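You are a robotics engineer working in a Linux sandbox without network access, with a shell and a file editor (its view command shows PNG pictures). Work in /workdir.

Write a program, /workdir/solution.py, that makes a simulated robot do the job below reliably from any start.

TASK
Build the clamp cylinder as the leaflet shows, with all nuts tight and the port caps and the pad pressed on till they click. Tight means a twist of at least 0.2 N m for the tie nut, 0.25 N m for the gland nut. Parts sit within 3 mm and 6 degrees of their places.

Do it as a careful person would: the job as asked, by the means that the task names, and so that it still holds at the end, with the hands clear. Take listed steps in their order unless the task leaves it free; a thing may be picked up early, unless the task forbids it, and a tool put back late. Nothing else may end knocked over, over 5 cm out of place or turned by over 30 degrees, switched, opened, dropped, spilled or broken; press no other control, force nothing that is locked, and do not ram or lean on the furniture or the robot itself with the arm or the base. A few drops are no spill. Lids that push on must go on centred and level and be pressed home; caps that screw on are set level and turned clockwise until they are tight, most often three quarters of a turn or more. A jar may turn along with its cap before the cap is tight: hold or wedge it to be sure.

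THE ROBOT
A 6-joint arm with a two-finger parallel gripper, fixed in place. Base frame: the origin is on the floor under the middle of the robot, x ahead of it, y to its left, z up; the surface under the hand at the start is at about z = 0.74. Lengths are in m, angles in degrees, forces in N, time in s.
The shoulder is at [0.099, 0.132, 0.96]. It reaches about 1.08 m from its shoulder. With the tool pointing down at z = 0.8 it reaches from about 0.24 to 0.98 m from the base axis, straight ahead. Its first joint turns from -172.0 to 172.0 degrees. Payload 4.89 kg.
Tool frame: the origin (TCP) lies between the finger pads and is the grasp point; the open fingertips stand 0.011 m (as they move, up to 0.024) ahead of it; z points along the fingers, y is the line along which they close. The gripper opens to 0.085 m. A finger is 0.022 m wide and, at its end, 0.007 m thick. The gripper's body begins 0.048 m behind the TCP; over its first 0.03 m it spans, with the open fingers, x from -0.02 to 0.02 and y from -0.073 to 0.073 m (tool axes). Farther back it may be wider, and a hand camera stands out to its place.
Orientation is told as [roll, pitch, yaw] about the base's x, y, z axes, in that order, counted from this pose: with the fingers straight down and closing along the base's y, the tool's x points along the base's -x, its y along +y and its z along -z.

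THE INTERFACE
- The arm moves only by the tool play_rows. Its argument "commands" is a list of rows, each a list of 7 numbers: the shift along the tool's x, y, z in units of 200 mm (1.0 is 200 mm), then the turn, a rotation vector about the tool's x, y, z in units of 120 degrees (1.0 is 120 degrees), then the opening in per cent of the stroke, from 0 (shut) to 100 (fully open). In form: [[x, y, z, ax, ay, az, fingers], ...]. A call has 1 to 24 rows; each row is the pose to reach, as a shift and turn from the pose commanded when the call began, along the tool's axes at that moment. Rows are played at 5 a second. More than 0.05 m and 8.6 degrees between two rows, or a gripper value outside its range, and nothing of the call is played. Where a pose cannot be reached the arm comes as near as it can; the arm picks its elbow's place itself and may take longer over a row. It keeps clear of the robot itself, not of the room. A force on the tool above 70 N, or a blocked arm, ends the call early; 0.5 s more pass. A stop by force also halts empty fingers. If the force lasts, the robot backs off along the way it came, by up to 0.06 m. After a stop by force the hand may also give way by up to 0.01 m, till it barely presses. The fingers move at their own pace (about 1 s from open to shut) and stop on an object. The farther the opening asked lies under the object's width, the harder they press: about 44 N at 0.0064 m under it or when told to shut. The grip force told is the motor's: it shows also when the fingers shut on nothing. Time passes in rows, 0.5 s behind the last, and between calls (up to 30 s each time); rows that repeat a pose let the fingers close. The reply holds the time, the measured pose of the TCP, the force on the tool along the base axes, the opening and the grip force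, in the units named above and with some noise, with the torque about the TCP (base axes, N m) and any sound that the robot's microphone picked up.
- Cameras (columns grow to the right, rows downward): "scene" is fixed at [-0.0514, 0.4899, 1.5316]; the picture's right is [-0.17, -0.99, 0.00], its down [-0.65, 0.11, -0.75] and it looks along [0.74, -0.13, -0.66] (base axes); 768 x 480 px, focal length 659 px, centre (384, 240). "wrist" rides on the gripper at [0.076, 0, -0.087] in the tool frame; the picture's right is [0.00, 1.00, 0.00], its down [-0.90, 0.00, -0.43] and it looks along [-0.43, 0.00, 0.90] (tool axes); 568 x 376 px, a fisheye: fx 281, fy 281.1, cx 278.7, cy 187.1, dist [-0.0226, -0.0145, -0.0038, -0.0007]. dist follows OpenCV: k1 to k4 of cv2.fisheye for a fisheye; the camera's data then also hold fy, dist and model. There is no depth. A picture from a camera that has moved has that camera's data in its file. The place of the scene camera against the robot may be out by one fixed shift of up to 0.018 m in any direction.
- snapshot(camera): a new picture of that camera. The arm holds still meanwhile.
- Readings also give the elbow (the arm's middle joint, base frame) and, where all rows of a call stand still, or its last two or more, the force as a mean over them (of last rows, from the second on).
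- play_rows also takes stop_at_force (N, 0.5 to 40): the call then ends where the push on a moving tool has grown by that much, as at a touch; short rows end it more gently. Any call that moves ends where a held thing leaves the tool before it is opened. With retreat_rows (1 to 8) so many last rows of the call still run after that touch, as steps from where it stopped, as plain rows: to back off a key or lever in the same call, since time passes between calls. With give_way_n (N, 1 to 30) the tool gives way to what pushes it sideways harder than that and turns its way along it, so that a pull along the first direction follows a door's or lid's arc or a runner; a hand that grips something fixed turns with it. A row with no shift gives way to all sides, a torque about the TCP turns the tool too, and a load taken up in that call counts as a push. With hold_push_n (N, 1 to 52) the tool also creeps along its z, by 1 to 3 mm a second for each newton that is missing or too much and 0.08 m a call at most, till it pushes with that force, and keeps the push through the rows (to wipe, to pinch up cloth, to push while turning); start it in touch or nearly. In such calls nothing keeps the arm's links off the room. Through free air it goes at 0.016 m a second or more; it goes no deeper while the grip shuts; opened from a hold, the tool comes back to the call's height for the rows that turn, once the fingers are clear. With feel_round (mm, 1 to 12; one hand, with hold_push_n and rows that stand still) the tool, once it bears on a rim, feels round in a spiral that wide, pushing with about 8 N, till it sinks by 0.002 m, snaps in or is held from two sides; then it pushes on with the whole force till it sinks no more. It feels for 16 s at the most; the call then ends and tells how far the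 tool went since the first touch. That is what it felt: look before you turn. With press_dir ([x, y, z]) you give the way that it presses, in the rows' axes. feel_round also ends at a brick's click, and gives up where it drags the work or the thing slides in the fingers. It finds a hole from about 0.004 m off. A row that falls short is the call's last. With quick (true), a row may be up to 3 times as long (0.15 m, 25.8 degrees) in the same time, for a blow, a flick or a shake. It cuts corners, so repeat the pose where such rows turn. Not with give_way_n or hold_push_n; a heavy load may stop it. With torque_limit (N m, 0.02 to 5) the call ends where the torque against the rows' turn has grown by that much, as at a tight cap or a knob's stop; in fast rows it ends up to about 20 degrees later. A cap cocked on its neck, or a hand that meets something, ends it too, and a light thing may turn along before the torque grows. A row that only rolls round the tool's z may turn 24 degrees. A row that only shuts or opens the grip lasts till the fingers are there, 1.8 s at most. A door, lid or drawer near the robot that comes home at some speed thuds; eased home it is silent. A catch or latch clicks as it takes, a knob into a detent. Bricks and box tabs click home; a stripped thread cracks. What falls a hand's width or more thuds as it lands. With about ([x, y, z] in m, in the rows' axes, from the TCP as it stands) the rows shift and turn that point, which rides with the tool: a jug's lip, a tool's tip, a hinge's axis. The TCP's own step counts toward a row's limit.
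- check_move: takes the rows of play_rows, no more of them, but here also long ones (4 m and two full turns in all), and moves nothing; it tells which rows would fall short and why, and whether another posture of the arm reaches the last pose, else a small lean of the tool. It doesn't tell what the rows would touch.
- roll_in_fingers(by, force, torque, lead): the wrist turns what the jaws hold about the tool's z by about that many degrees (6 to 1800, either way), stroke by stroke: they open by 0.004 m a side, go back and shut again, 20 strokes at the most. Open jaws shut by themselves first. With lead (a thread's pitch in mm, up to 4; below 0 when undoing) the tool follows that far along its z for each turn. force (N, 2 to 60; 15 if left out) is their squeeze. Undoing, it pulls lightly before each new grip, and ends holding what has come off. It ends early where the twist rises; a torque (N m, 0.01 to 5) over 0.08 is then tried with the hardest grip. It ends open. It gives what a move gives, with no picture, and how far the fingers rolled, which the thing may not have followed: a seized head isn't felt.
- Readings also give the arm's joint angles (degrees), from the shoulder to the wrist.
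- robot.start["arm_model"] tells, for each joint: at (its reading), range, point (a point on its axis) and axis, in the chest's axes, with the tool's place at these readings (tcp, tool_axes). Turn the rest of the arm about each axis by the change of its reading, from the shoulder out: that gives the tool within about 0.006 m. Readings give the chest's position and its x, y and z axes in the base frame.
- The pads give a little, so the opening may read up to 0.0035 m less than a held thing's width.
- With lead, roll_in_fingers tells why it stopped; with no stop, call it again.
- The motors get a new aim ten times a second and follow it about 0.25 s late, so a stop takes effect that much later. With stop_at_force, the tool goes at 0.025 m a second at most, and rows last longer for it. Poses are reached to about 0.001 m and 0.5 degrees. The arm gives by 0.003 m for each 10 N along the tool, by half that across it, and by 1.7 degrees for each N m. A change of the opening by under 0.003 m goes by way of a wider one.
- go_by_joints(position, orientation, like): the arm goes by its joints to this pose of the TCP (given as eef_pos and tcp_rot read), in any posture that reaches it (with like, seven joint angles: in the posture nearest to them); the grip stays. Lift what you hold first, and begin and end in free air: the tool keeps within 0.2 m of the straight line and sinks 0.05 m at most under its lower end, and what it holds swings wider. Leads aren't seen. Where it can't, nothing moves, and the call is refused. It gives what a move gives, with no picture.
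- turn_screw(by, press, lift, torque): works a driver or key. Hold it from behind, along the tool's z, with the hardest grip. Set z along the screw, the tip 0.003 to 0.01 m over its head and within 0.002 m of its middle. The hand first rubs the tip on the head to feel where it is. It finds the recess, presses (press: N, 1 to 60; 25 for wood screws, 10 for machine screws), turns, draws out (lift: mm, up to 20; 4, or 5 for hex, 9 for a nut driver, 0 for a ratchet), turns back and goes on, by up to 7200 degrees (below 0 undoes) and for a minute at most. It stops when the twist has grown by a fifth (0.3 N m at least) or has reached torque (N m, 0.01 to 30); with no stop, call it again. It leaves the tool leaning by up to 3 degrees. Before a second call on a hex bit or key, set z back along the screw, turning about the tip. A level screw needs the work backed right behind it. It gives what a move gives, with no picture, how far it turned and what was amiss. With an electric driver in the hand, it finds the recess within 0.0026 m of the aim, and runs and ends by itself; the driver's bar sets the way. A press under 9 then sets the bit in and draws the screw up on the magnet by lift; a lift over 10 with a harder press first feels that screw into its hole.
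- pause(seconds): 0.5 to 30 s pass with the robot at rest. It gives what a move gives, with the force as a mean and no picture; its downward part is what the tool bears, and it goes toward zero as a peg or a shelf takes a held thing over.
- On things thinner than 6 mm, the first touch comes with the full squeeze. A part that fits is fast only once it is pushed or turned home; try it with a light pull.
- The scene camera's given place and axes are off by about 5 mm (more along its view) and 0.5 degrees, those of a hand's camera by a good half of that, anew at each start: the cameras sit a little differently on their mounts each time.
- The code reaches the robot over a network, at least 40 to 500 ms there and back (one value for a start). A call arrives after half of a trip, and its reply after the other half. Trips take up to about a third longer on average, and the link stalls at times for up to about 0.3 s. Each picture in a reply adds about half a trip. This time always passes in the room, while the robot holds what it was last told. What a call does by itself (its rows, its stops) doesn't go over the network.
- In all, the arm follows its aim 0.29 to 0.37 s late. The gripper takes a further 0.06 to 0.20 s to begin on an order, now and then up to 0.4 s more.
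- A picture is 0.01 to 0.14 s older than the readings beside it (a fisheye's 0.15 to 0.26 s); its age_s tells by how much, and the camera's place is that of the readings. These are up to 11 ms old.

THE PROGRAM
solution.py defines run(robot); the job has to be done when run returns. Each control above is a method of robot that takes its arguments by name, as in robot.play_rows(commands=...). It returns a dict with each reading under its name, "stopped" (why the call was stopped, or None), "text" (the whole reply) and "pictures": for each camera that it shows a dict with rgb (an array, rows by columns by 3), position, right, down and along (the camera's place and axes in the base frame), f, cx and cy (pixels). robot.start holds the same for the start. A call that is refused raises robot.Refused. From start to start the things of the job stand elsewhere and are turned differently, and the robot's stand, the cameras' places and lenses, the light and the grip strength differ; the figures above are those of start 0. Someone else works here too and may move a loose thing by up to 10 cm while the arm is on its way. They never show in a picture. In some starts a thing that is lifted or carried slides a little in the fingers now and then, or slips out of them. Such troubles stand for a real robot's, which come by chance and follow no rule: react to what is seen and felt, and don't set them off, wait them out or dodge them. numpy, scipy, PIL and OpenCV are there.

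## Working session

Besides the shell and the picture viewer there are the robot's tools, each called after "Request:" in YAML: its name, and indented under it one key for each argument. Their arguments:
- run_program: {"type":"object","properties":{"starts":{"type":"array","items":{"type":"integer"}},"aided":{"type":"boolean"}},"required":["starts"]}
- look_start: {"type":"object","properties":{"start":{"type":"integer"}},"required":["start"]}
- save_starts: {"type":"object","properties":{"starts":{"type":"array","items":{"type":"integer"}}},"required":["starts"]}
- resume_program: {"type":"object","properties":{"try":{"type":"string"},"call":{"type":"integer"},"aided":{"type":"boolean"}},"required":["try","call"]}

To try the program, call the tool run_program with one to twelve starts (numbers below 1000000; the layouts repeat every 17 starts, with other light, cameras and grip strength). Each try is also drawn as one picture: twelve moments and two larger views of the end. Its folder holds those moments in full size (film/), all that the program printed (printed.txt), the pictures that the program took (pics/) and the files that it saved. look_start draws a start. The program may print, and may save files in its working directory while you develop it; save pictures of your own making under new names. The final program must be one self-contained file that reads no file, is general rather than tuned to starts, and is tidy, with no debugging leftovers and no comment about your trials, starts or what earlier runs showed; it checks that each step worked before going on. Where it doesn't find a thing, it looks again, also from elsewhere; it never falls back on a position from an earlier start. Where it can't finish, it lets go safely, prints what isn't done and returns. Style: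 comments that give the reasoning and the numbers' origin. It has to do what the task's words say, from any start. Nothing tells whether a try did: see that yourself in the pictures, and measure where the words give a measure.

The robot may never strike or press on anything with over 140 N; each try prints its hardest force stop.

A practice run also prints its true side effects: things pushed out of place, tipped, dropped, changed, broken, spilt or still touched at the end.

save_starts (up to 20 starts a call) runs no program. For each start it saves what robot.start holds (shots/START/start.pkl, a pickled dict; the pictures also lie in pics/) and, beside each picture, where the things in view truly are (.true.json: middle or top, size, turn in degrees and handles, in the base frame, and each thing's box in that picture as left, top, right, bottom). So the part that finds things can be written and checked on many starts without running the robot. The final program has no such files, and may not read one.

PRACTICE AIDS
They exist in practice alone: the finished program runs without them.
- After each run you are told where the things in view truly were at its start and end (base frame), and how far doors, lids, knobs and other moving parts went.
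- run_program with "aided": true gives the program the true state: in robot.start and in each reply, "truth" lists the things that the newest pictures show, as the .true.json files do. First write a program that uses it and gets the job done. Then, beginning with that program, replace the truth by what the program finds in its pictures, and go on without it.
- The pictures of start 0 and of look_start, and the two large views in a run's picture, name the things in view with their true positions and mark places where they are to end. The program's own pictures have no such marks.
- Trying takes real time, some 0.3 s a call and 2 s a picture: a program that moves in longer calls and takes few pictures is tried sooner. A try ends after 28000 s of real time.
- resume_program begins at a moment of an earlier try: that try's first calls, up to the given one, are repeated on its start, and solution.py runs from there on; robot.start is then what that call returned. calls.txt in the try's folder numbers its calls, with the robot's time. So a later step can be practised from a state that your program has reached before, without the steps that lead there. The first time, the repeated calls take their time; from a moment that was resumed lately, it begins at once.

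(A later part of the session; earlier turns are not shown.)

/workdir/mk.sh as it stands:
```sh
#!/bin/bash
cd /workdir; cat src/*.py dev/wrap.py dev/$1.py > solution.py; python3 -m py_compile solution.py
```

```bash
cd /workdir && cat src/b_vision.py
```

```text
# ------------------------------------------------------------------------------------------------ seeing

class View:
    """A picture with its camera.  gap is the gripper's opening, for a picture of the hand camera."""

    def __init__(self, picture, gap=None, mount=Pose(np.zeros(3), np.eye(3))):
        u, _, v = np.linalg.svd(np.array([picture['right'], picture['down'], picture['along']], float).T)
        self.told = Pose(np.array(picture['position'], float), u @ v)
        self.camera = self.told @ mount
        self.focal = np.array([picture['f'], picture.get('fy', picture['f'])])
        self.centre = np.array([picture['cx'], picture['cy']])
        self.fisheye = np.r_[picture['dist'][::-1], 1] if picture.get('model') == 'fisheye' else None
        self.rgb = np.asarray(picture['rgb'])
        rgb = self.rgb.astype(np.float32)
        # The square root evens out the grain between dark and bright places.
        self.image = cv2.GaussianBlur(16 * np.sqrt(rgb + 4), (0, 0), 0.7)
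        self.slopes = slopes(self.image)
        self.blurs = {0: self.slopes}
        self.usable = np.ones(rgb.shape[:2], np.uint8)
        if gap is not None:
            rows, columns = np.indices(rgb.shape[:2])
            self.usable[np.hypot(columns - self.centre[0], rows - self.centre[1]) > 0.97 * self.focal[0]] = 0
            tool = self.told @ CAMERA.inverse()
            for piece in gripper_pieces(gap):
                corners = self.project(tool.world(piece.reshape(-1, 3)))
                cv2.fillConvexPoly(self.usable, cv2.convexHull(np.round(corners).astype(np.int32)), 0)
        self.usable = cv2.erode(self.usable, np.ones((7, 7), np.uint8), borderValue=0) > 0
        self.tint = self._tint(rgb)

    def _tint(self, rgb):
        """Log brightness, red/green and blue/green relative to the bench, which cancels light and colour cast."""
        red, green, blue = np.log(cv2.GaussianBlur(rgb, (0, 0), 0.8) + 6).transpose(2, 0, 1)
        tint = np.dstack([(red + green + blue) / 3, red - green, blue - green])
        # The bench is the commonest beige, and always fills much of the middle of the picture.
        h, w = self.usable.shape
        middle = np.s_[:h * 5 // 6:2, w // 5:w * 4 // 5:2]
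        beige = tint[middle][self.usable[middle]]
        beige = beige[(beige[:, 0] > 4) & (np.abs(beige[:, 1] - 0.12) < 0.2) & (np.abs(beige[:, 2] + 0.32) < 0.2)]
        if len(beige) < 100:
            return tint - np.float32([4.8, 0.12, -0.29])
        counts, a, b = np.histogram2d(beige[:, 1], beige[:, 2], 40, [[-0.08, 0.32], [-0.52, -0.12]])
        i, j = np.unravel_index(cv2.GaussianBlur(counts, (0, 0), 1).argmax(), counts.shape)
        near = np.hypot(beige[:, 1] - a[i] - 0.005, beige[:, 2] - b[j] - 0.005) < 0.03
        return tint - np.median(beige[near], 0)

    def blurred(self, pixels):
        if pixels not in self.blurs:
            self.blurs[pixels] = cv2.GaussianBlur(self.slopes, (0, 0), pixels)
        return self.blurs[pixels]

    def without(self, bodies):
        """The usable pixels that show none of these bodies, or no more than a thin floor."""
        free = np.ones(self.usable.shape, np.uint8)
        for corners in (corners for body in bodies for corners in body.hulls() if np.ptp(corners[:, 2]) > 3.2 * MM):
            cv2.fillConvexPoly(free, cv2.convexHull(np.rint(self.project(corners)).astype(np.int32)), 0)
        return self.usable & (cv2.erode(free, np.ones((7, 7), np.uint8)) > 0)

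    def project(self, points):
        q = self.camera.local(points)
        if self.fisheye is None:
            return q[..., :2] / q[..., 2:].clip(1e-3) * self.focal + self.centre
        side = np.hypot(q[..., 0], q[..., 1]) + 1e-12
        angle = np.arctan2(side, q[..., 2]).clip(0, 1.4)
        return q[..., :2] * (angle * np.polyval(self.fisheye, angle ** 2) / side)[..., None] * self.focal + self.centre

    def on_level(self, pixels, z):
        """Where the rays of these pixels meet the level z."""
        off = (np.asarray(pixels, float) - self.centre) / self.focal
        size = np.linalg.norm(off, axis=-1, keepdims=True) + 1e-12
        angle = np.arctan(size)
        if self.fisheye is not None:
            for _ in range(8):
                angle = size / np.polyval(self.fisheye, angle ** 2)
        ray = np.concatenate([off / size * np.sin(angle), np.cos(angle)], -1) @ self.camera.R.T
        return self.camera.p + ray * (z - self.camera.p[2]) / np.minimum(ray[..., 2:], -0.05)

    def at(self, layer, pixels):
        """The nearest pixels of one of the picture's layers."""
        h, w = self.usable.shape
        return layer[np.rint(pixels[..., 1]).astype(int).clip(0, h - 1),
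                     np.rint(pixels[..., 0]).astype(int).clip(0, w - 1)]

    def grain(self, point):
        """The size of a pixel at this point."""
        return np.linalg.norm(point - self.camera.p) / self.focal[0]

    def edges(self, body, others=(), spacing=2.5):
        """The body's visible edge points, with their pixels and the edges' normals in the picture."""
        points, directions = body.outline(self.camera.p, spacing * self.grain(body.middle))
        pixels = self.project(points)
        seen = self.at(self.usable, pixels)
        for other in others:
            if other is not body and np.linalg.norm(other.middle - body.middle) < 0.25:
                seen[seen] = ~other.hides(points[seen], self.camera.p)
        along = unit(self.project(points + 0.1 * MM * directions) - pixels)
        return points[seen], pixels[seen], along[seen][:, ::-1] * [-1, 1]

    def nearest_edge(self, pixels, normals, reach):
        """Distance along each normal to the best colour step within reach (sub-pixel), and its strength."""
        steps = np.arange(-reach - 1, reach + 1.01, 0.5)
        track = (pixels[:, None] + normals[:, None] * steps[:, None]).T[::-1]
        colours = np.stack([map_coordinates(self.image[..., c], track, order=1, mode='nearest').T for c in range(3)])
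        slope = np.linalg.norm(colours[..., 2:] - colours[..., :-2], axis=0)
        left, mid, right, steps = slope[:, :-2], slope[:, 1:-1], slope[:, 2:], steps[2:-2]
        merit = mid * ((mid >= left) & (mid > right)) * np.exp(-(steps / reach) ** 2)
        best = np.arange(len(pixels)), merit.argmax(1)
        fine = 0.25 * (left - right)[best] / np.minimum((left - 2 * mid + right)[best], -1e-6)
        return steps[best[1]] + fine.clip(-0.25, 0.25), mid[best] * (merit[best] > 0)

    def from_above(self, layer, centre, half, cell):
        """A layer as seen from straight above on the level of centre; rows run along y, columns along x."""
        n = 8 * int(np.ceil(half / cell / 4))
        coarse = (np.arange(-8, n + 8, 8) + 3.5 - n / 2) * cell
        grid = centre + np.stack([*np.meshgrid(coarse, coarse), np.zeros((len(coarse),) * 2)], -1)
        pixels = cv2.resize(self.project(grid).astype(np.float32), None, fx=8, fy=8)[8:-8, 8:-8]
        return cv2.remap(layer.astype(np.float32), pixels, None, cv2.INTER_LINEAR)


def slopes(image):
    """The structure tensor (xx, xy, yy) of a colour picture."""
    dx, dy = cv2.Sobel(image, -1, 1, 0) / 8, cv2.Sobel(image, -1, 0, 1) / 8
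    return np.dstack([(dx * dx).sum(2), (dx * dy).sum(2), (dy * dy).sum(2)])


def edginess(tensor, normal):
    """Near 1 for a strong edge with this normal, 0 for a blank place, below 0 for an edge that runs across."""
    xx, xy, yy = tensor[..., 0], tensor[..., 1], tensor[..., 2]
    across = xx * normal[..., 0] ** 2 + 2 * xy * normal[..., 0] * normal[..., 1] + yy * normal[..., 1] ** 2
    across, along = np.sqrt(across.clip(0)), np.sqrt((xx + yy - across).clip(0))
    return (across - along) / (across + along + 4)  # 4: about three times the grain's slope


def coloured(tint, colour):
    """Which pixels have this colour.  The bench's own ratios vary by only 0.02; the limits lie well outside."""
    light, red, blue = tint[..., 0], tint[..., 1], tint[..., 2]
    if colour == 'bench':
        return (np.abs(red) < 0.06) & (blue > -0.12) & (blue < 0.045 - 0.05 * light.clip(-1, 0)) & (light > -0.9)
    if colour == 'steel':
        return (red > -0.22) & (red < 0.05) & (blue < 0.5) & ((blue > 0.03) | (light > 0.3))
    if colour == 'yellow':
        return (blue < -0.3) & (red > -0.2) & (red < 0.45)
    if colour == 'green':
        return (red < -0.3) & (blue < 0.2)
    if colour == 'blue':
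        return (blue > 0.42) & (red < -0.15)
    return (red > 0.42) & ((blue > -0.2) if colour == 'red' else (blue <= -0.2))


def agreement(views, body, others=()):
    """Mean edginess along the body's visible edges: 0.4 to 0.7 for a true pose, under 0.25 for a wrong one."""
    values = []
    for view in views:
        _, pixels, normals = view.edges(body, others)
        values.append(edginess(view.at(view.slopes, pixels), normals))
    values = np.concatenate(values)
    return values.sum() / (len(values) + 4)


def closeness(views, body, others=()):
    """Like agreement(), but an edge counts only as far as it is sharp and right on the outline; no shadow passes."""
    values = []
    for view in views:
        _, pixels, normals = view.edges(body, others)
        distance, strength = view.nearest_edge(pixels, normals, 2.5)
        values.append(edginess(view.at(view.slopes, pixels), normals).clip(0) * (strength > 0) * np.exp(-distance ** 2))
    values = np.concatenate(values)
    return values.sum() / (len(values) + 4)


def colour_share(views, body, others=()):
    """The share of the body's visible skin, on the faces and the wall, that has its colour."""
    points, around = [], heading(ALL_ROUND)
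    for _, (_, _, radius, bore, bottom, top) in body.kind.solids[:1 if body.standing else 2]:
        points += [around * (radius + max(bore, radius / 2)) / 2 + Z * z for z in (bottom, top)]
        if body.kind.colour != 'steel' or body.lying:  # an upright steel wall mirrors the bench
            points.append(around * radius + Z * (bottom + top) / 2)
    points = body.pose.world(np.vstack(points))
    values = [np.zeros(1)]
    for view in views:
        pixels = view.project(points)
        seen = view.at(view.usable, pixels)
        for other in (body, *others):
            seen &= ~other.hides(points, view.camera.p)
        values.append(coloured(view.at(view.tint, pixels[seen]), body.kind.colour))
    return np.concatenate(values).mean()


def shows(views, body, others=()):
    """Whether the pictures show a body that has been fitted to them.  A lying one has fewer sharp edges to show."""
    edges, colour = (0.18, 0.4) if body.lying else (0.27, 0.3)
    return body.score > edges and colour_share(views, body, others) > colour


def moved(body, step, axes):
    """The body shifted by step[:3] and turned about its middle by step[3:], both along the given axes."""
    return Body(body.kind, body.pose.turned(axes @ step[3:], body.middle).shifted(axes @ step[:3]), body.score)


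def robust_step(residuals, slopes_, prior, scale):
    """One Gauss-Newton step with Cauchy weights; prior is where the parameters stand, in units of their doubt."""
    step = np.zeros(len(prior))
    for _ in range(8):
        weighted = slopes_.T / (1 + ((residuals + slopes_ @ step) / scale) ** 2)
        step = -np.linalg.solve(weighted @ slopes_ + np.eye(len(prior)), weighted @ residuals + prior)
    return step


def edge_equations(view, body, others, reach):
    """Edge points, their normals scaled by how much each is trusted, and their misfits in the same scale."""
    points, pixels, normals = view.edges(body, others)
    distance, strength = view.nearest_edge(pixels, normals, reach)
    trust = np.where(strength > 3, np.minimum(strength / 15, 1), 0)
    return points, pixels, normals * trust[:, None], -distance * trust


def fit(views, body, doubt, others=(), axes=np.eye(3), reaches=(4, 2.5, 1.5, 1.5)):
    """Moves the body onto the pictures' edges.  doubt: how far (mm, degrees) it may be off along each axis."""
    doubt = np.asarray(doubt) * [MM, MM, MM, DEG, DEG, DEG]
    others = [other for other in others if other is not body]
    total = np.zeros(6)
    for reach in reaches:
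        now = moved(body, total * doubt, axes)
        rows, misfits = [], []
        for view in views:
            points, pixels, normals, misfit = edge_equations(view, now, others, reach)
            motions = list(axes.T) + [np.cross(axis, points - now.middle) for axis in axes.T]
            rows.append(np.stack([((view.project(points + 1e-5 * m) - pixels) * normals).sum(1) / 1e-5
                                  for m in motions], 1) * doubt)
            misfits.append(misfit)
        # Neighbouring points share their errors, so each counts as if it were good to only 1.5 pixels.
        total += robust_step(np.concatenate(misfits) / 1.5, np.vstack(rows) / 1.5, total, reach / 6)
    result = moved(body, total * doubt, axes)
    result.score = agreement(views, result, others)
    return result


def best_shift(views, body, shifts, others=(), blur=0.0):
    """The body at that one of the shifts where its edges agree best.  With blur, edges so far off still count."""
    total, count = np.zeros(len(shifts)), 4
    for view in views:
        points, _, normals = view.edges(body, others, 4)
        tensor = view.blurred(round(blur / view.grain(body.middle)))
        total += edginess(view.at(tensor, view.project(points + shifts[:, None])), normals).sum(1)
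        count += len(points)
    return Body(body.kind, body.pose.shifted(shifts[total.argmax()]), total.max() / count)


def lattice(a, b, half, step):
    """Shifts along directions a and b, up to half in each."""
    t = np.arange(-half, half + step / 2, step)
    return (t[:, None, None] * a + t[:, None] * b).reshape(-1, 3)


def calibrate(views, base):
    """Fits the hand camera's mounting error and the base's pose together; returns both."""
    mount = Pose(np.zeros(3), np.eye(3))
    # Doubts from the data sheet (3 mm, more along the view, 0.3 degrees); the base stands level on the bench.
    doubt = np.array([3 * MM, 3 * MM, 5 * MM] + [0.3 * DEG] * 3 + [20 * MM, 20 * MM, 1 * MM, 5 * DEG])
    total, first = np.zeros(10), base
    # At first the pictures disagree by more than an edge search reaches, so each gets a match of its own.
    matches = [fit([view], best_shift([view], base, lattice(X, Y, 27 * MM, 1.5 * MM)), (5, 5, 15, 0, 0, 2))
               for view in views]
    for reach in (2.5, 6, 4, 2.5, 1.5, 1.5):
        rows, misfits = [], []
        for view, match in zip(views, matches):
            points, found, normals, misfit = edge_equations(view, match, (), reach)
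            points = base.pose.world(match.pose.local(points))
            pixels = view.project(points)
            axes = view.camera.R.T
            motions = (list(-axes) + [np.cross(-axis, points - view.camera.p) for axis in axes]
                       + [X, Y, Z, np.cross(Z, points - base.middle)])
            rows.append(np.stack([((view.project(points + 1e-5 * m) - pixels) * normals).sum(1) / 1e-5
                                  for m in motions], 1) * doubt)
            misfits.append(misfit + ((pixels - found) * normals).sum(1))
        total += robust_step(np.concatenate(misfits) / 3, np.vstack(rows) / 3, total, reach / 12)
        values = total * doubt
        mount = Pose(values[:3], turn(values[3:6]))
        base = moved(first, np.r_[values[6:9], 0, 0, values[9]], np.eye(3))
        matches = [base] * len(views)
        for view in views:
            view.camera = view.told @ mount
    base.score = agreement(views, base)
    return mount, base


def rims(view, kind, centre, half, count):
    """Places of the foot, within half of centre, where a ring like the kind's upper rim shows."""
    _, _, radius, bore, _, top = kind.solids[0][1]
    cell = max(0.8 * view.grain(centre), half / 320)
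    level = centre + Z * top
    tensor = slopes(view.from_above(view.image, level, half, cell)) * np.float32((view.grain(centre) / cell) ** 2)
    tensor *= view.from_above(view.usable, level, half, cell)[..., None] > 0.99
    merit = np.zeros(tensor.shape[:2], np.float32)
    radii = [radius, bore] if bore else [radius]
    for normal in heading(np.arange(10) * 18 * DEG)[:, :2]:
        edge = edginess(tensor, normal.astype(np.float32))
        for r in radii + [-r for r in radii]:
            merit += cv2.warpAffine(edge, np.c_[np.eye(2), normal * r / cell], edge.shape[::-1]) / (20 * len(radii))
    size = 2 * int(radius / cell) + 1
    paint = view.from_above(coloured(view.tint, kind.colour), level, half, cell)
    merit *= (cv2.blur(paint, (size, size)) * 6).clip(0, 1)
    rows, columns = np.nonzero((merit == cv2.dilate(merit, np.ones((size, size), np.uint8))) & (merit > 0.15))
    order = np.argsort(-merit[rows, columns])[:count]
    return centre + np.c_[columns - len(merit) / 2, rows - len(merit) / 2, 0 * rows][order] * cell


ON_BENCH = (5, 5, 0, 0, 0, 0)


def settle_standing(views, kind, place, others=()):
    """The best fit of a part that stands upright near this place."""
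    if kind.round:
        return fit(views, Body(kind, upright(place)), ON_BENCH, others, reaches=(3, 2, 1.5))
    # The square plate fits in four ways; the whole outline and the port's coloured collar tell them apart.
    turns = [Body(kind, upright(place, yaw)) for yaw in np.arange(0, 180 if kind is BASE else 90, 4) * DEG]
    body = fit(views, max(turns, key=lambda b: agreement(views[:1], b)), (5, 5, 0, 0, 0, 5), others)
    _, (x, _, radius, _, _, top) = kind.solids[-2]
    collar = heading(np.arange(12) * 30 * DEG) * 0.8 * radius + [x, 0, top]
    options = []
    for quarter in range(0, 4, 2 if kind is BASE else 1):
        option = moved(body, np.r_[0, 0, 0, 0, 0, quarter * 90 * DEG], np.eye(3))
        option.score = agreement(views, option, others)
        paint = np.mean([coloured(view.at(view.tint, view.project(option.pose.world(collar))),
                                  'blue' if kind is BASE else 'red') for view in views])
        options.append((option.score + 0.3 * paint, option))
    return fit(views, max(options, key=lambda option: option[0])[1], (2, 2, 0, 0, 0, 2), others, reaches=(2, 1.5))


def on_plate(views, body):
    """Whether the ring that was found has a plate round it, as the head's neck and the base's spigot have."""
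    plate = body.kind.solids[1][1]
    points = body.pose.world(heading(np.arange(24) * 15 * DEG) * 0.8 * plate[3] + Z * plate[5])
    bench = [view.at(coloured(view.tint, 'bench'), pixels)[view.at(view.usable, pixels)]
             for view in views for pixels in [view.project(points)]]
    return np.concatenate([[True], *bench]).mean() < 0.3


def find_standing(views, kind, centre, half, others=(), count=8):
    """Parts of this kind that stand upright on the level of centre, the best first."""
    places = []
    for view in views:
        for place in rims(view, kind, centre, half, count):
            if all(np.linalg.norm(place - known) > 6 * MM for known in places):
                places.append(place)
    found = []
    for place in places:
        first = Body(kind, upright(place))
        if colour_share(views, first, others) < 0.3 or not (kind.round or on_plate(views, first)):
            continue
        nearest_first = sorted(views, key=lambda view: -len(view.edges(first)[0]))
        body = settle_standing(nearest_first, kind, place, others)
        if body.score > 0.2 and colour_share(views, body, others) > 0.4:
            found.append(body)
    return sorted(found, key=lambda body: -body.score)


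def identify(views, kind, ground, others):
    """The best fit of a thing that rests near this point in any way."""
    half = max(15 * MM, kind.height / 3)
    shifts = lattice(X, Y, half, half / 10)
    fits = []
    for tilt in kind.rests:
        guesses = [best_shift(views, resting(kind, ground, tilt * DEG, yaw * DEG), shifts, others, half / 20)
                   for yaw in range(0, 360 if tilt % 180 or not kind.round else 1, 10)]
        fits += [fit(views, guess, (3, 3, 0, 0, 0, 8), others)
                 for guess in sorted(guesses, key=lambda guess: -guess.score)[:6]]
    note('fits', kind.name, [(round(b.tilt / DEG), round(bearing(b.pose.R[:, 2]) / DEG), round(float(b.score), 2), round(float(closeness(views, b, others)), 2)) for b in sorted(fits, key=lambda b: -closeness(views, b, others))[:4]])
    return max(fits, key=lambda body: closeness(views, body, others))


def find_tray(views, centre, others):
    """The scrap tray in a list, which is empty if it is not seen.  It is the only wide red thing on the bench."""
    half, cell = 0.6, 5 * MM
    red = sum(view.from_above(coloured(view.tint, 'red') & view.usable, centre + Z * 14 * MM, half, cell)
              for view in views)
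    red = cv2.GaussianBlur(red, (0, 0), 30 * MM / cell)
    row, column = np.unravel_index(red.argmax(), red.shape)
    tray = identify(views, TRAY, centre + (np.array([column, row, len(red) / 2]) - len(red) / 2) * cell, others)
    return [tray] if red.max() > 0.4 and tray.score > 0.25 else []
```

```bash
cd /workdir && cat src/a_shapes.py; cat dev/lib.py dev/ed.py dev/odd.py dev/idt.py
```

```text
"""Builds the clamp cylinder of the leaflet.

The hand camera is first calibrated on the bolted-down base.  Each part is then found by fitting its outline to
the pictures, picked up, measured again in the fingers, and put on by feel.  Every step is checked in a new
picture, and by the click or the twist where the job names one.

Lengths are in m unless they are given to tube() or box() or multiplied by MM; angles are in radians.
"""
from collections import Counter
from dataclasses import dataclass
from functools import cache
from itertools import product

import cv2
import numpy as np
from scipy.ndimage import map_coordinates

MM = 0.001
DEG = np.pi / 180
X, Y, Z = np.eye(3)
ALL_ROUND = np.arange(0, 360, 15) * DEG


class Trouble(Exception):
    """A step did not work, and is worth another try; the text says what was seen or felt."""


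class Failure(Exception):
    """A step did not work in any try."""


def turn(vector):
    """Rotation matrix of a rotation vector."""
    return cv2.Rodrigues(np.asarray(vector, float))[0]


def turn_of(matrix):
    """Rotation vector of a rotation matrix."""
    return cv2.Rodrigues(np.ascontiguousarray(matrix))[0].ravel()


def swing(a, b):
    """The smallest rotation vector that takes direction a to direction b."""
    axis = np.cross(a, b)
    sine = np.linalg.norm(axis)
    return axis / max(sine, 1e-12) * np.arctan2(sine, a @ b)


def unit(v):
    return v / (np.linalg.norm(v, axis=-1, keepdims=True) + 1e-12)


def wrap(angle):
    return (angle + np.pi) % (2 * np.pi) - np.pi


def bearing(v):
    return np.arctan2(v[1], v[0])


def heading(angle):
    return np.stack([np.cos(angle), np.sin(angle), np.zeros_like(angle)], -1)


@dataclass(frozen=True, eq=False)
class Pose:
    p: np.ndarray
    R: np.ndarray

    def world(self, points):
        return np.asarray(points) @ self.R.T + self.p

    def local(self, points):
        return (np.asarray(points) - self.p) @ self.R

    def __matmul__(self, other):
        return Pose(self.world(other.p), self.R @ other.R)

    def inverse(self):
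        return Pose(-self.p @ self.R, self.R.T)

    def shifted(self, by):
        return Pose(self.p + by, self.R)

    def turned(self, vector, about):
        R = turn(vector)
        return Pose(about + R @ (self.p - about), R @ self.R)


def upright(p, yaw=0.0):
    return Pose(np.asarray(p, float), turn(Z * yaw))


# ------------------------------------------------------------------------------------------------ the things

def tube(radius, bottom, top, bore=0.0, x=0.0, y=0.0):
    return 'tube', np.array([x, y, radius, bore, bottom, top]) * MM


def circle(radius, z, x=0.0, y=0.0):
    """The mouth of a hole."""
    return tube(radius, z, z, x=x, y=y)


def box(x0, x1, y0, y1, bottom, top):
    return 'box', np.array([x0, y0, bottom, x1, y1, top]) * MM


def port(bottom, top):
    """The arm, coloured collar and nipple of an air port, on the +x side of a plate."""
    return [box(51, 84.8, -7.2, 7.2, bottom, top), tube(9, top, top + 3.5, x=76.2),
            tube(5.3, top + 3.5, top + 12.2, x=76.2)]


@dataclass(frozen=True, eq=False)
class Kind:
    """A kind of part.  Its frame lies in the middle of its foot, with z along its axis."""
    name: str
    colour: str
    solids: list      # the first one's upper rim is the ring that the search looks for
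    width: float = 0  # between the fingers
    tips: float = 0   # height of the fingertips over the foot when it is held upright
    rests: tuple = (0, 90, 180)  # tilts in degrees at which it can come to rest

    @property
    def height(self):
        return max(size[5] for _, size in self.solids)

    @property
    def waist(self):
        """Height of the point that the fingers go for; on the piston rod it is kept near the heavy piston."""
        return min(self.height / 2, 50 * MM)

    @property
    def round(self):
        return all(form == 'tube' for form, _ in self.solids)


# All sizes are in mm, measured by fitting these same outlines to close pictures from many sides.  The lower rims
# are given as they show against their shadows, which is up to 1.6 mm off the foot.
CORNERS = [(1, 1), (-1, -1), (-1, 1), (1, -1)]  # crosswise, the order in which tie nuts are done up
TIE = 39.1                                      # tie rods stand at (+-TIE, +-TIE)
BASE = Kind('base', 'steel',
            [tube(23.6, 25.5, 31), box(-50.7, 50.7, -50.7, 50.7, 10.7, 25.5), box(-99, 99, -59.5, 59.5, 0, 10.7)]
            + [tube(3.7, 25.5, 105.5, x=i * TIE, y=j * TIE) for i, j in CORNERS]
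            + [tube(6.2, 10.7, 14.3, x=i * 85.3, y=j * 45.1) for i, j in CORNERS] + port(10.7, 24.4))
BARREL = Kind('barrel', 'yellow', [tube(29.1, -0.5, 54.7, 26)], 58 * MM, 30 * MM, (0, 90))
ROD = Kind('piston rod', 'steel', [tube(24.1, 0, 19.5), tube(7.8, 19.5, 116.4), tube(4.7, 116.4, 125)],
           16 * MM, 85 * MM, (0, 100))
RING = Kind('stop ring', 'steel', [tube(15.9, 1.4, 16, 8.5)], 32 * MM, 3 * MM, (0, 90))
HEAD = Kind('head', 'steel',
            [tube(17.1, 20.2, 34.3, 12.9), box(-51, 51, -51, 51, 4.6, 20.2)]
            + [circle(4.7, 20.2, i * TIE, j * TIE) for i, j in CORNERS] + port(4.6, 19.3),
            34.5 * MM, 22 * MM, (0,))
NUT = Kind('tie nut', 'steel', [tube(12.6, 4.5, 15.4, 4.3), tube(8.5, 0, 4.5, 5)], 26 * MM, 4.5 * MM)
BLUE_CAP, RED_CAP = (Kind(f'{colour} port cap', colour, [tube(9.2, 0.5, 13), circle(8.2, 14.2), circle(6.9, 0.5)],
                          19 * MM, 3.5 * MM) for colour in ('blue', 'red'))
BUSH = Kind('gland bush', 'yellow', [tube(16.1, 15.4, 24, 8.8), tube(11.4, 0, 15.4, 8.8)], 33 * MM, 17 * MM,
            (0, 74, 180))
WIPER = Kind('wiper', 'green', [tube(14.3, 0, 10.9, 8.9)], 29 * MM, 3 * MM, (0, 90))
GLAND = Kind('gland nut', 'steel', [tube(22.4, 28, 31.8, 9.5), tube(22.4, -1, 28, 19)], 46 * MM, 12 * MM)
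PAD = Kind('clamp pad', 'orange', [tube(14.4, -1, 15.7), circle(6.5, -1)], 30 * MM, 3 * MM)
PARTS = [BARREL, ROD, RING, HEAD, NUT, BLUE_CAP, RED_CAP, BUSH, WIPER, GLAND, PAD]
TRAY = Kind('scrap tray', 'red',
            [box(-55, 55, -42.5, 42.5, 0, 3), box(-55, -52.5, -42.5, 42.5, 0, 28), box(52.5, 55, -42.5, 42.5, 0, 28),
             box(-55, 55, -42.5, -40, 0, 28), box(-55, 55, 40, 42.5, 0, 28)], rests=(0,))


@dataclass(eq=False)
class Body:
    kind: Kind
    pose: Pose
    score: float = 0.0  # how well the pictures bear it out, see agreement()

    @property
    def middle(self):
        return self.pose.world(Z * self.kind.waist)

    @property
    def tilt(self):
        return np.arccos(self.pose.R[2, 2].clip(-1, 1))

    @property
    def standing(self):
        return self.tilt < 20 * DEG

    @property
    def lying(self):
        return np.sin(self.tilt) > 0.5

    @property
    def ground(self):
        """The point under its middle on the level of its lowest edge."""
        edges = [max(z, 0) * np.cos(self.tilt) - s[2] * np.sin(self.tilt)
                 for form, s in self.kind.solids if form == 'tube' for z in s[4:6]]
        return np.r_[self.middle[:2], self.pose.p[2] + min([0] + edges)]

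    def hulls(self):
        """For each solid, points whose convex hull it fills."""
        for form, s in self.kind.solids:
            if form == 'box':
                yield self.pose.world(list(product(*zip(s[:3], s[3:]))))
            else:
                yield self.pose.world(np.vstack([heading(ALL_ROUND) * s[2] + [s[0], s[1], z] for z in s[4:6]]))

    def hides(self, points, eye):
        """Which of the points this body hides from the eye."""
        start = self.pose.local(points)
        way = self.pose.local(eye) - start
        way[np.abs(way) < 1e-9] = 1e-9
        skin = 0.15 * MM  # so that a solid does not hide its own edges
        hidden = np.zeros(len(start), bool)
        for form, s in self.kind.solids:
            if form == 'box':
                a, b = (s[:3] + skin - start) / way, (s[3:] - skin - start) / way
                hidden |= np.minimum(a, b).max(1).clip(0) < np.maximum(a, b).min(1).clip(None, 1)
            elif s[5] - s[4] > 2 * skin:
                a, b = (s[4] + skin - start[:, 2]) / way[:, 2], (s[5] - skin - start[:, 2]) / way[:, 2]
                off, flat = start[:, :2] - s[:2], (way[:, :2] ** 2).sum(1)
                mid = -(off * way[:, :2]).sum(1) / flat
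                miss = (off ** 2).sum(1) - flat * mid ** 2
                outer, inner = (np.sqrt((r * r - miss).clip(0) / flat) for r in (s[2] - skin, s[3] + skin))
                enter = np.maximum(np.minimum(a, b), mid - outer).clip(0)
                leave = np.minimum(np.maximum(a, b), mid + outer).clip(None, 1)
                hidden |= (enter < leave) & ((enter < mid - inner) | (leave > mid + inner))
        return hidden

    def outline(self, eye, step):
        """Points on the edges and silhouettes that the eye can see, and the edges' directions."""
        step = 1.25 ** np.round(np.log(step) / np.log(1.25))  # a few fixed steps, so that edge_points() can cache
        points, directions = ([table] for table in edge_points(self.kind, step))
        to_eye = self.pose.local(eye)
        for x, y, radius, _, bottom, top in (size for form, size in self.kind.solids if form == 'tube'):
            away = to_eye[:2] - (x, y)
            grazes = bearing(away) + np.array([-1, 1]) * np.arccos(min(1, radius / (np.hypot(*away) + 1e-9)))
            heights = bottom + shares(top - bottom, step) * (top - bottom)
            points.append((heading(grazes)[:, None] * radius + (x, y, 0) + heights[:, None] * Z).reshape(-1, 3))
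            directions.append(np.tile(Z, (2 * len(heights), 1)))
        points = self.pose.world(np.vstack(points))
        seen = ~self.hides(points, eye)
        return points[seen], np.vstack(directions)[seen] @ self.pose.R.T


def resting(kind, ground, tilt=0.0, yaw=0.0):
    """A part that rests on this point, tilted towards this bearing."""
    part = Body(kind, Pose(np.zeros(3), turn(Z * yaw) @ turn(Y * tilt)))
    return Body(kind, part.pose.shifted(ground - part.ground))


def shares(length, step):
    n = max(2, int(length / step))
    return (np.arange(n) + 0.5) / n


@cache
def edge_points(kind, step):
    """Points about a step apart on all edges of a kind of part, and the edges' directions, in its own frame."""
    points, directions = [], []
    for form, s in kind.solids:
        if form == 'box':
            for axis, side in product(range(3), product((0, 1), repeat=2)):
                a, b = (np.where(np.insert(side, axis, end), s[3:], s[:3]) for end in (0, 1))
                points.append(a + shares(np.linalg.norm(b - a), step)[:, None] * (b - a))
                directions.append(np.tile(np.eye(3)[axis], (len(points[-1]), 1)))
        else:
            for radius, z in product(s[2:4][s[2:4] > 0], s[4:6]):
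                angles = 2 * np.pi * shares(2 * np.pi * radius, step)
                points.append(heading(angles) * radius + [s[0], s[1], z])
                directions.append(heading(angles + np.pi / 2))
    return np.vstack(points), np.vstack(directions)


# ------------------------------------------------------------------------------------------------ the gripper

# The hand camera in the tool frame: the data sheet's place and axes (it is tilted by 25.5 degrees).
CAMERA = Pose(np.array([0.0762, 0, -0.0865]), turn(Y * -25.5 * DEG) @ turn(Z * 90 * DEG))
STROKE = 85 * MM


def tip_reach(gap):
    """How far the fingertips stand ahead of the TCP; measured by touching the bench at these openings."""
    return np.interp(gap / MM, [0, 17, 30, 43, 59, 72, 85], [23.9, 24.2, 23.6, 22.2, 19.1, 15.5, 10.7]) * MM


def gripper_pieces(gap):
    """The fingers, links and palm as convex prisms in the tool frame (traced from the hand camera's view)."""
    y, tip = gap / 2 / MM, tip_reach(gap) / MM
    elbow = 68 - 4 * gap / STROKE
    profiles = [(11, [(y, tip), (y + 7, tip), (y + 7, tip - 38), (y, tip - 38)]),
                (9, [(y + 7, tip - 12), (y + 11, tip - 16), (y + 17, tip - 44), (y + 7, tip - 44)]),
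                (14, [(y + 7, tip - 42), (y + 31, tip - 47), (y + 31, tip - 58), (y + 7, tip - 52)]),
                (19.5, [(y + 2, tip - 41), (y + 14, tip - 41), (20, -77), (7, -77)]),
                (14, [(y + 32, tip - 50), (y + 20, tip - 50), (elbow - 14, -84), (elbow, -78)]),
                (21, [(0, -62), (30, -62), (elbow - 10, -84), (0, -90)])]
    return [np.array([[(x, side * a, b) for a, b in profile] for x in (-half, half)]) * MM
            for side in (-1, 1) for half, profile in profiles]
import glob,pickle,time,json,sys
exec(''.join(open(f).read() for f in sorted(glob.glob('/workdir/src/*.py'))))
def mm(v): return np.round(np.asarray(v) * 1000, 1).tolist()
class Fake:
    def __init__(s,n=0): s.start=pickle.load(open(f'/workdir/shots/{n}/start.pkl','rb'))
def note(*a): print('   #',*a)
def load(run):
    L=[]; f=open(glob.glob(f'/workdir/runs/{run}/log.pkl')[0],'rb')
    while True:
        try: L.append(pickle.load(f))
        except EOFError: break
    return L[0] if isinstance(L[0],list) else L
KINDS={k.name:k for k in PARTS+[BASE,TRAY]}; KINDS['x']=NUT
def unpack(t): return t and Body(KINDS[t[0]], Pose(t[1], t[2]), t[3])
def view_of(e,mount=None): return View(e['pic'],e['read']['finger_gap'],mount or Pose(*e['state']['mount']))
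def job_at(L,i,n):
    """A Job as it was at picture i (bench map from all high pictures before)."""
    j=Job(Fake(n)); st=L[i]['state']; j.mount=Pose(*st['mount']); j.loose=[unpack(t) for t in st['loose']]
    m=[unpack(t) for t in st['mounted']]; j.base=m[0]; j.placed=dict(zip([p for s in LEAFLET for p in s],m[1:])); j.held=unpack(st['held'])
    T0=find_tray([view_of(e,j.mount) for e in L[6:10]],j.base.pose.p,[j.base]); j.trays=[unpack(t) for t in st['trays']] if st.get('trays') else T0
    j.bench=Bench(j.base.pose.p); j.bench.learn([view_of(e,j.mount) for e in L[2:10]],[j.base]+T0+[unpack(t) for t in L[10]['state']['loose']])
    return j
A,B,C,D=('/workdir/src/'+n for n in ('a_shapes.py','b_vision.py','c_arm.py','d_job.py'))
def sub(path, old, new):
    s=open(path).read(); assert s.count(old)==1, (s.count(old), old); open(path,'w').write(s.replace(old,new))
def block(path,start,end,new):
    s=open(path).read(); assert s.count(start)==1,(s.count(start),start); i=s.index(start); j=s.index(end,i) if end else len(s); open(path,'w').write(s[:i]+new+s[j:])
exec(open('/workdir/dev/lib.py').read())
ims=[]
for run,n,i0 in [('015_start4',4,121),('015_start4',4,125),('015_start4',4,129),('015_start6',6,39),('015_start6',6,58),('015_start15',15,53),('015_start15',15,57),('015_start15',15,61)]:
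    L=load(run); j=job_at(L,i0+4,n); views=[view_of(L[i]) for i in range(i0,i0+4)]
    T=[t['centre'] for i in range(i0,i0+4) for t in L[i]['truth'] if t['tilt']>30]
    S=j.bench.odd_spots(views,{"steel"},j.bodies,j.base.pose.p); print(run,i0,T[:1] and mm(j.base.pose.local(T[0]))[:2],[mm(j.base.pose.local(s))[:2] for s in S[:5]])
exec(open('/workdir/dev/lib.py').read())
NAMES={'barrel':'cylinder barrel','head':'cylinder head','blue port cap':'port cap','red port cap':'port cap'}
for run,i0,kind,yaw in [('016_start14',37,NUT,0),('016_start14',31,NUT,180),('016_start1',12,NUT,30),('016_start1',22,RED_CAP,-105),('016_start11',40,BLUE_CAP,-60),('016_start1',38,GLAND,0),('016_start1',32,GLAND,60),('016_start2',12,BUSH,165),('016_start14',50,BUSH,-30),('016_start14',12,WIPER,-30),('016_start11',12,BARREL,-120),('016_start11',23,ROD,-90)]:
    L=load(run); views=[view_of(L[i]) for i in (i0,i0+2,i0+3)]; e=L[i0]
    t=max((t for t in e['truth'] if t['name']==NAMES.get(kind.name,kind.name)),key=lambda t:t['tilt'])
    others=[unpack(t) for t in e['state']['mounted']]; g=np.r_[t['centre'][:2],others[0].pose.p[2]]+[0.006,-0.005,0]; t0=time.time()
    b=identify(views,kind,g,others); print('true',t['tilt'],yaw,'err',mm(b.pose.world(Z*kind.height/2)-t['centre']),'colour',round(colour_share(views,b),2),round(time.time()-t0,1),'s')
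```

```bash
cd /workdir && ./mk.sh drop
```

```text
(no output)
```

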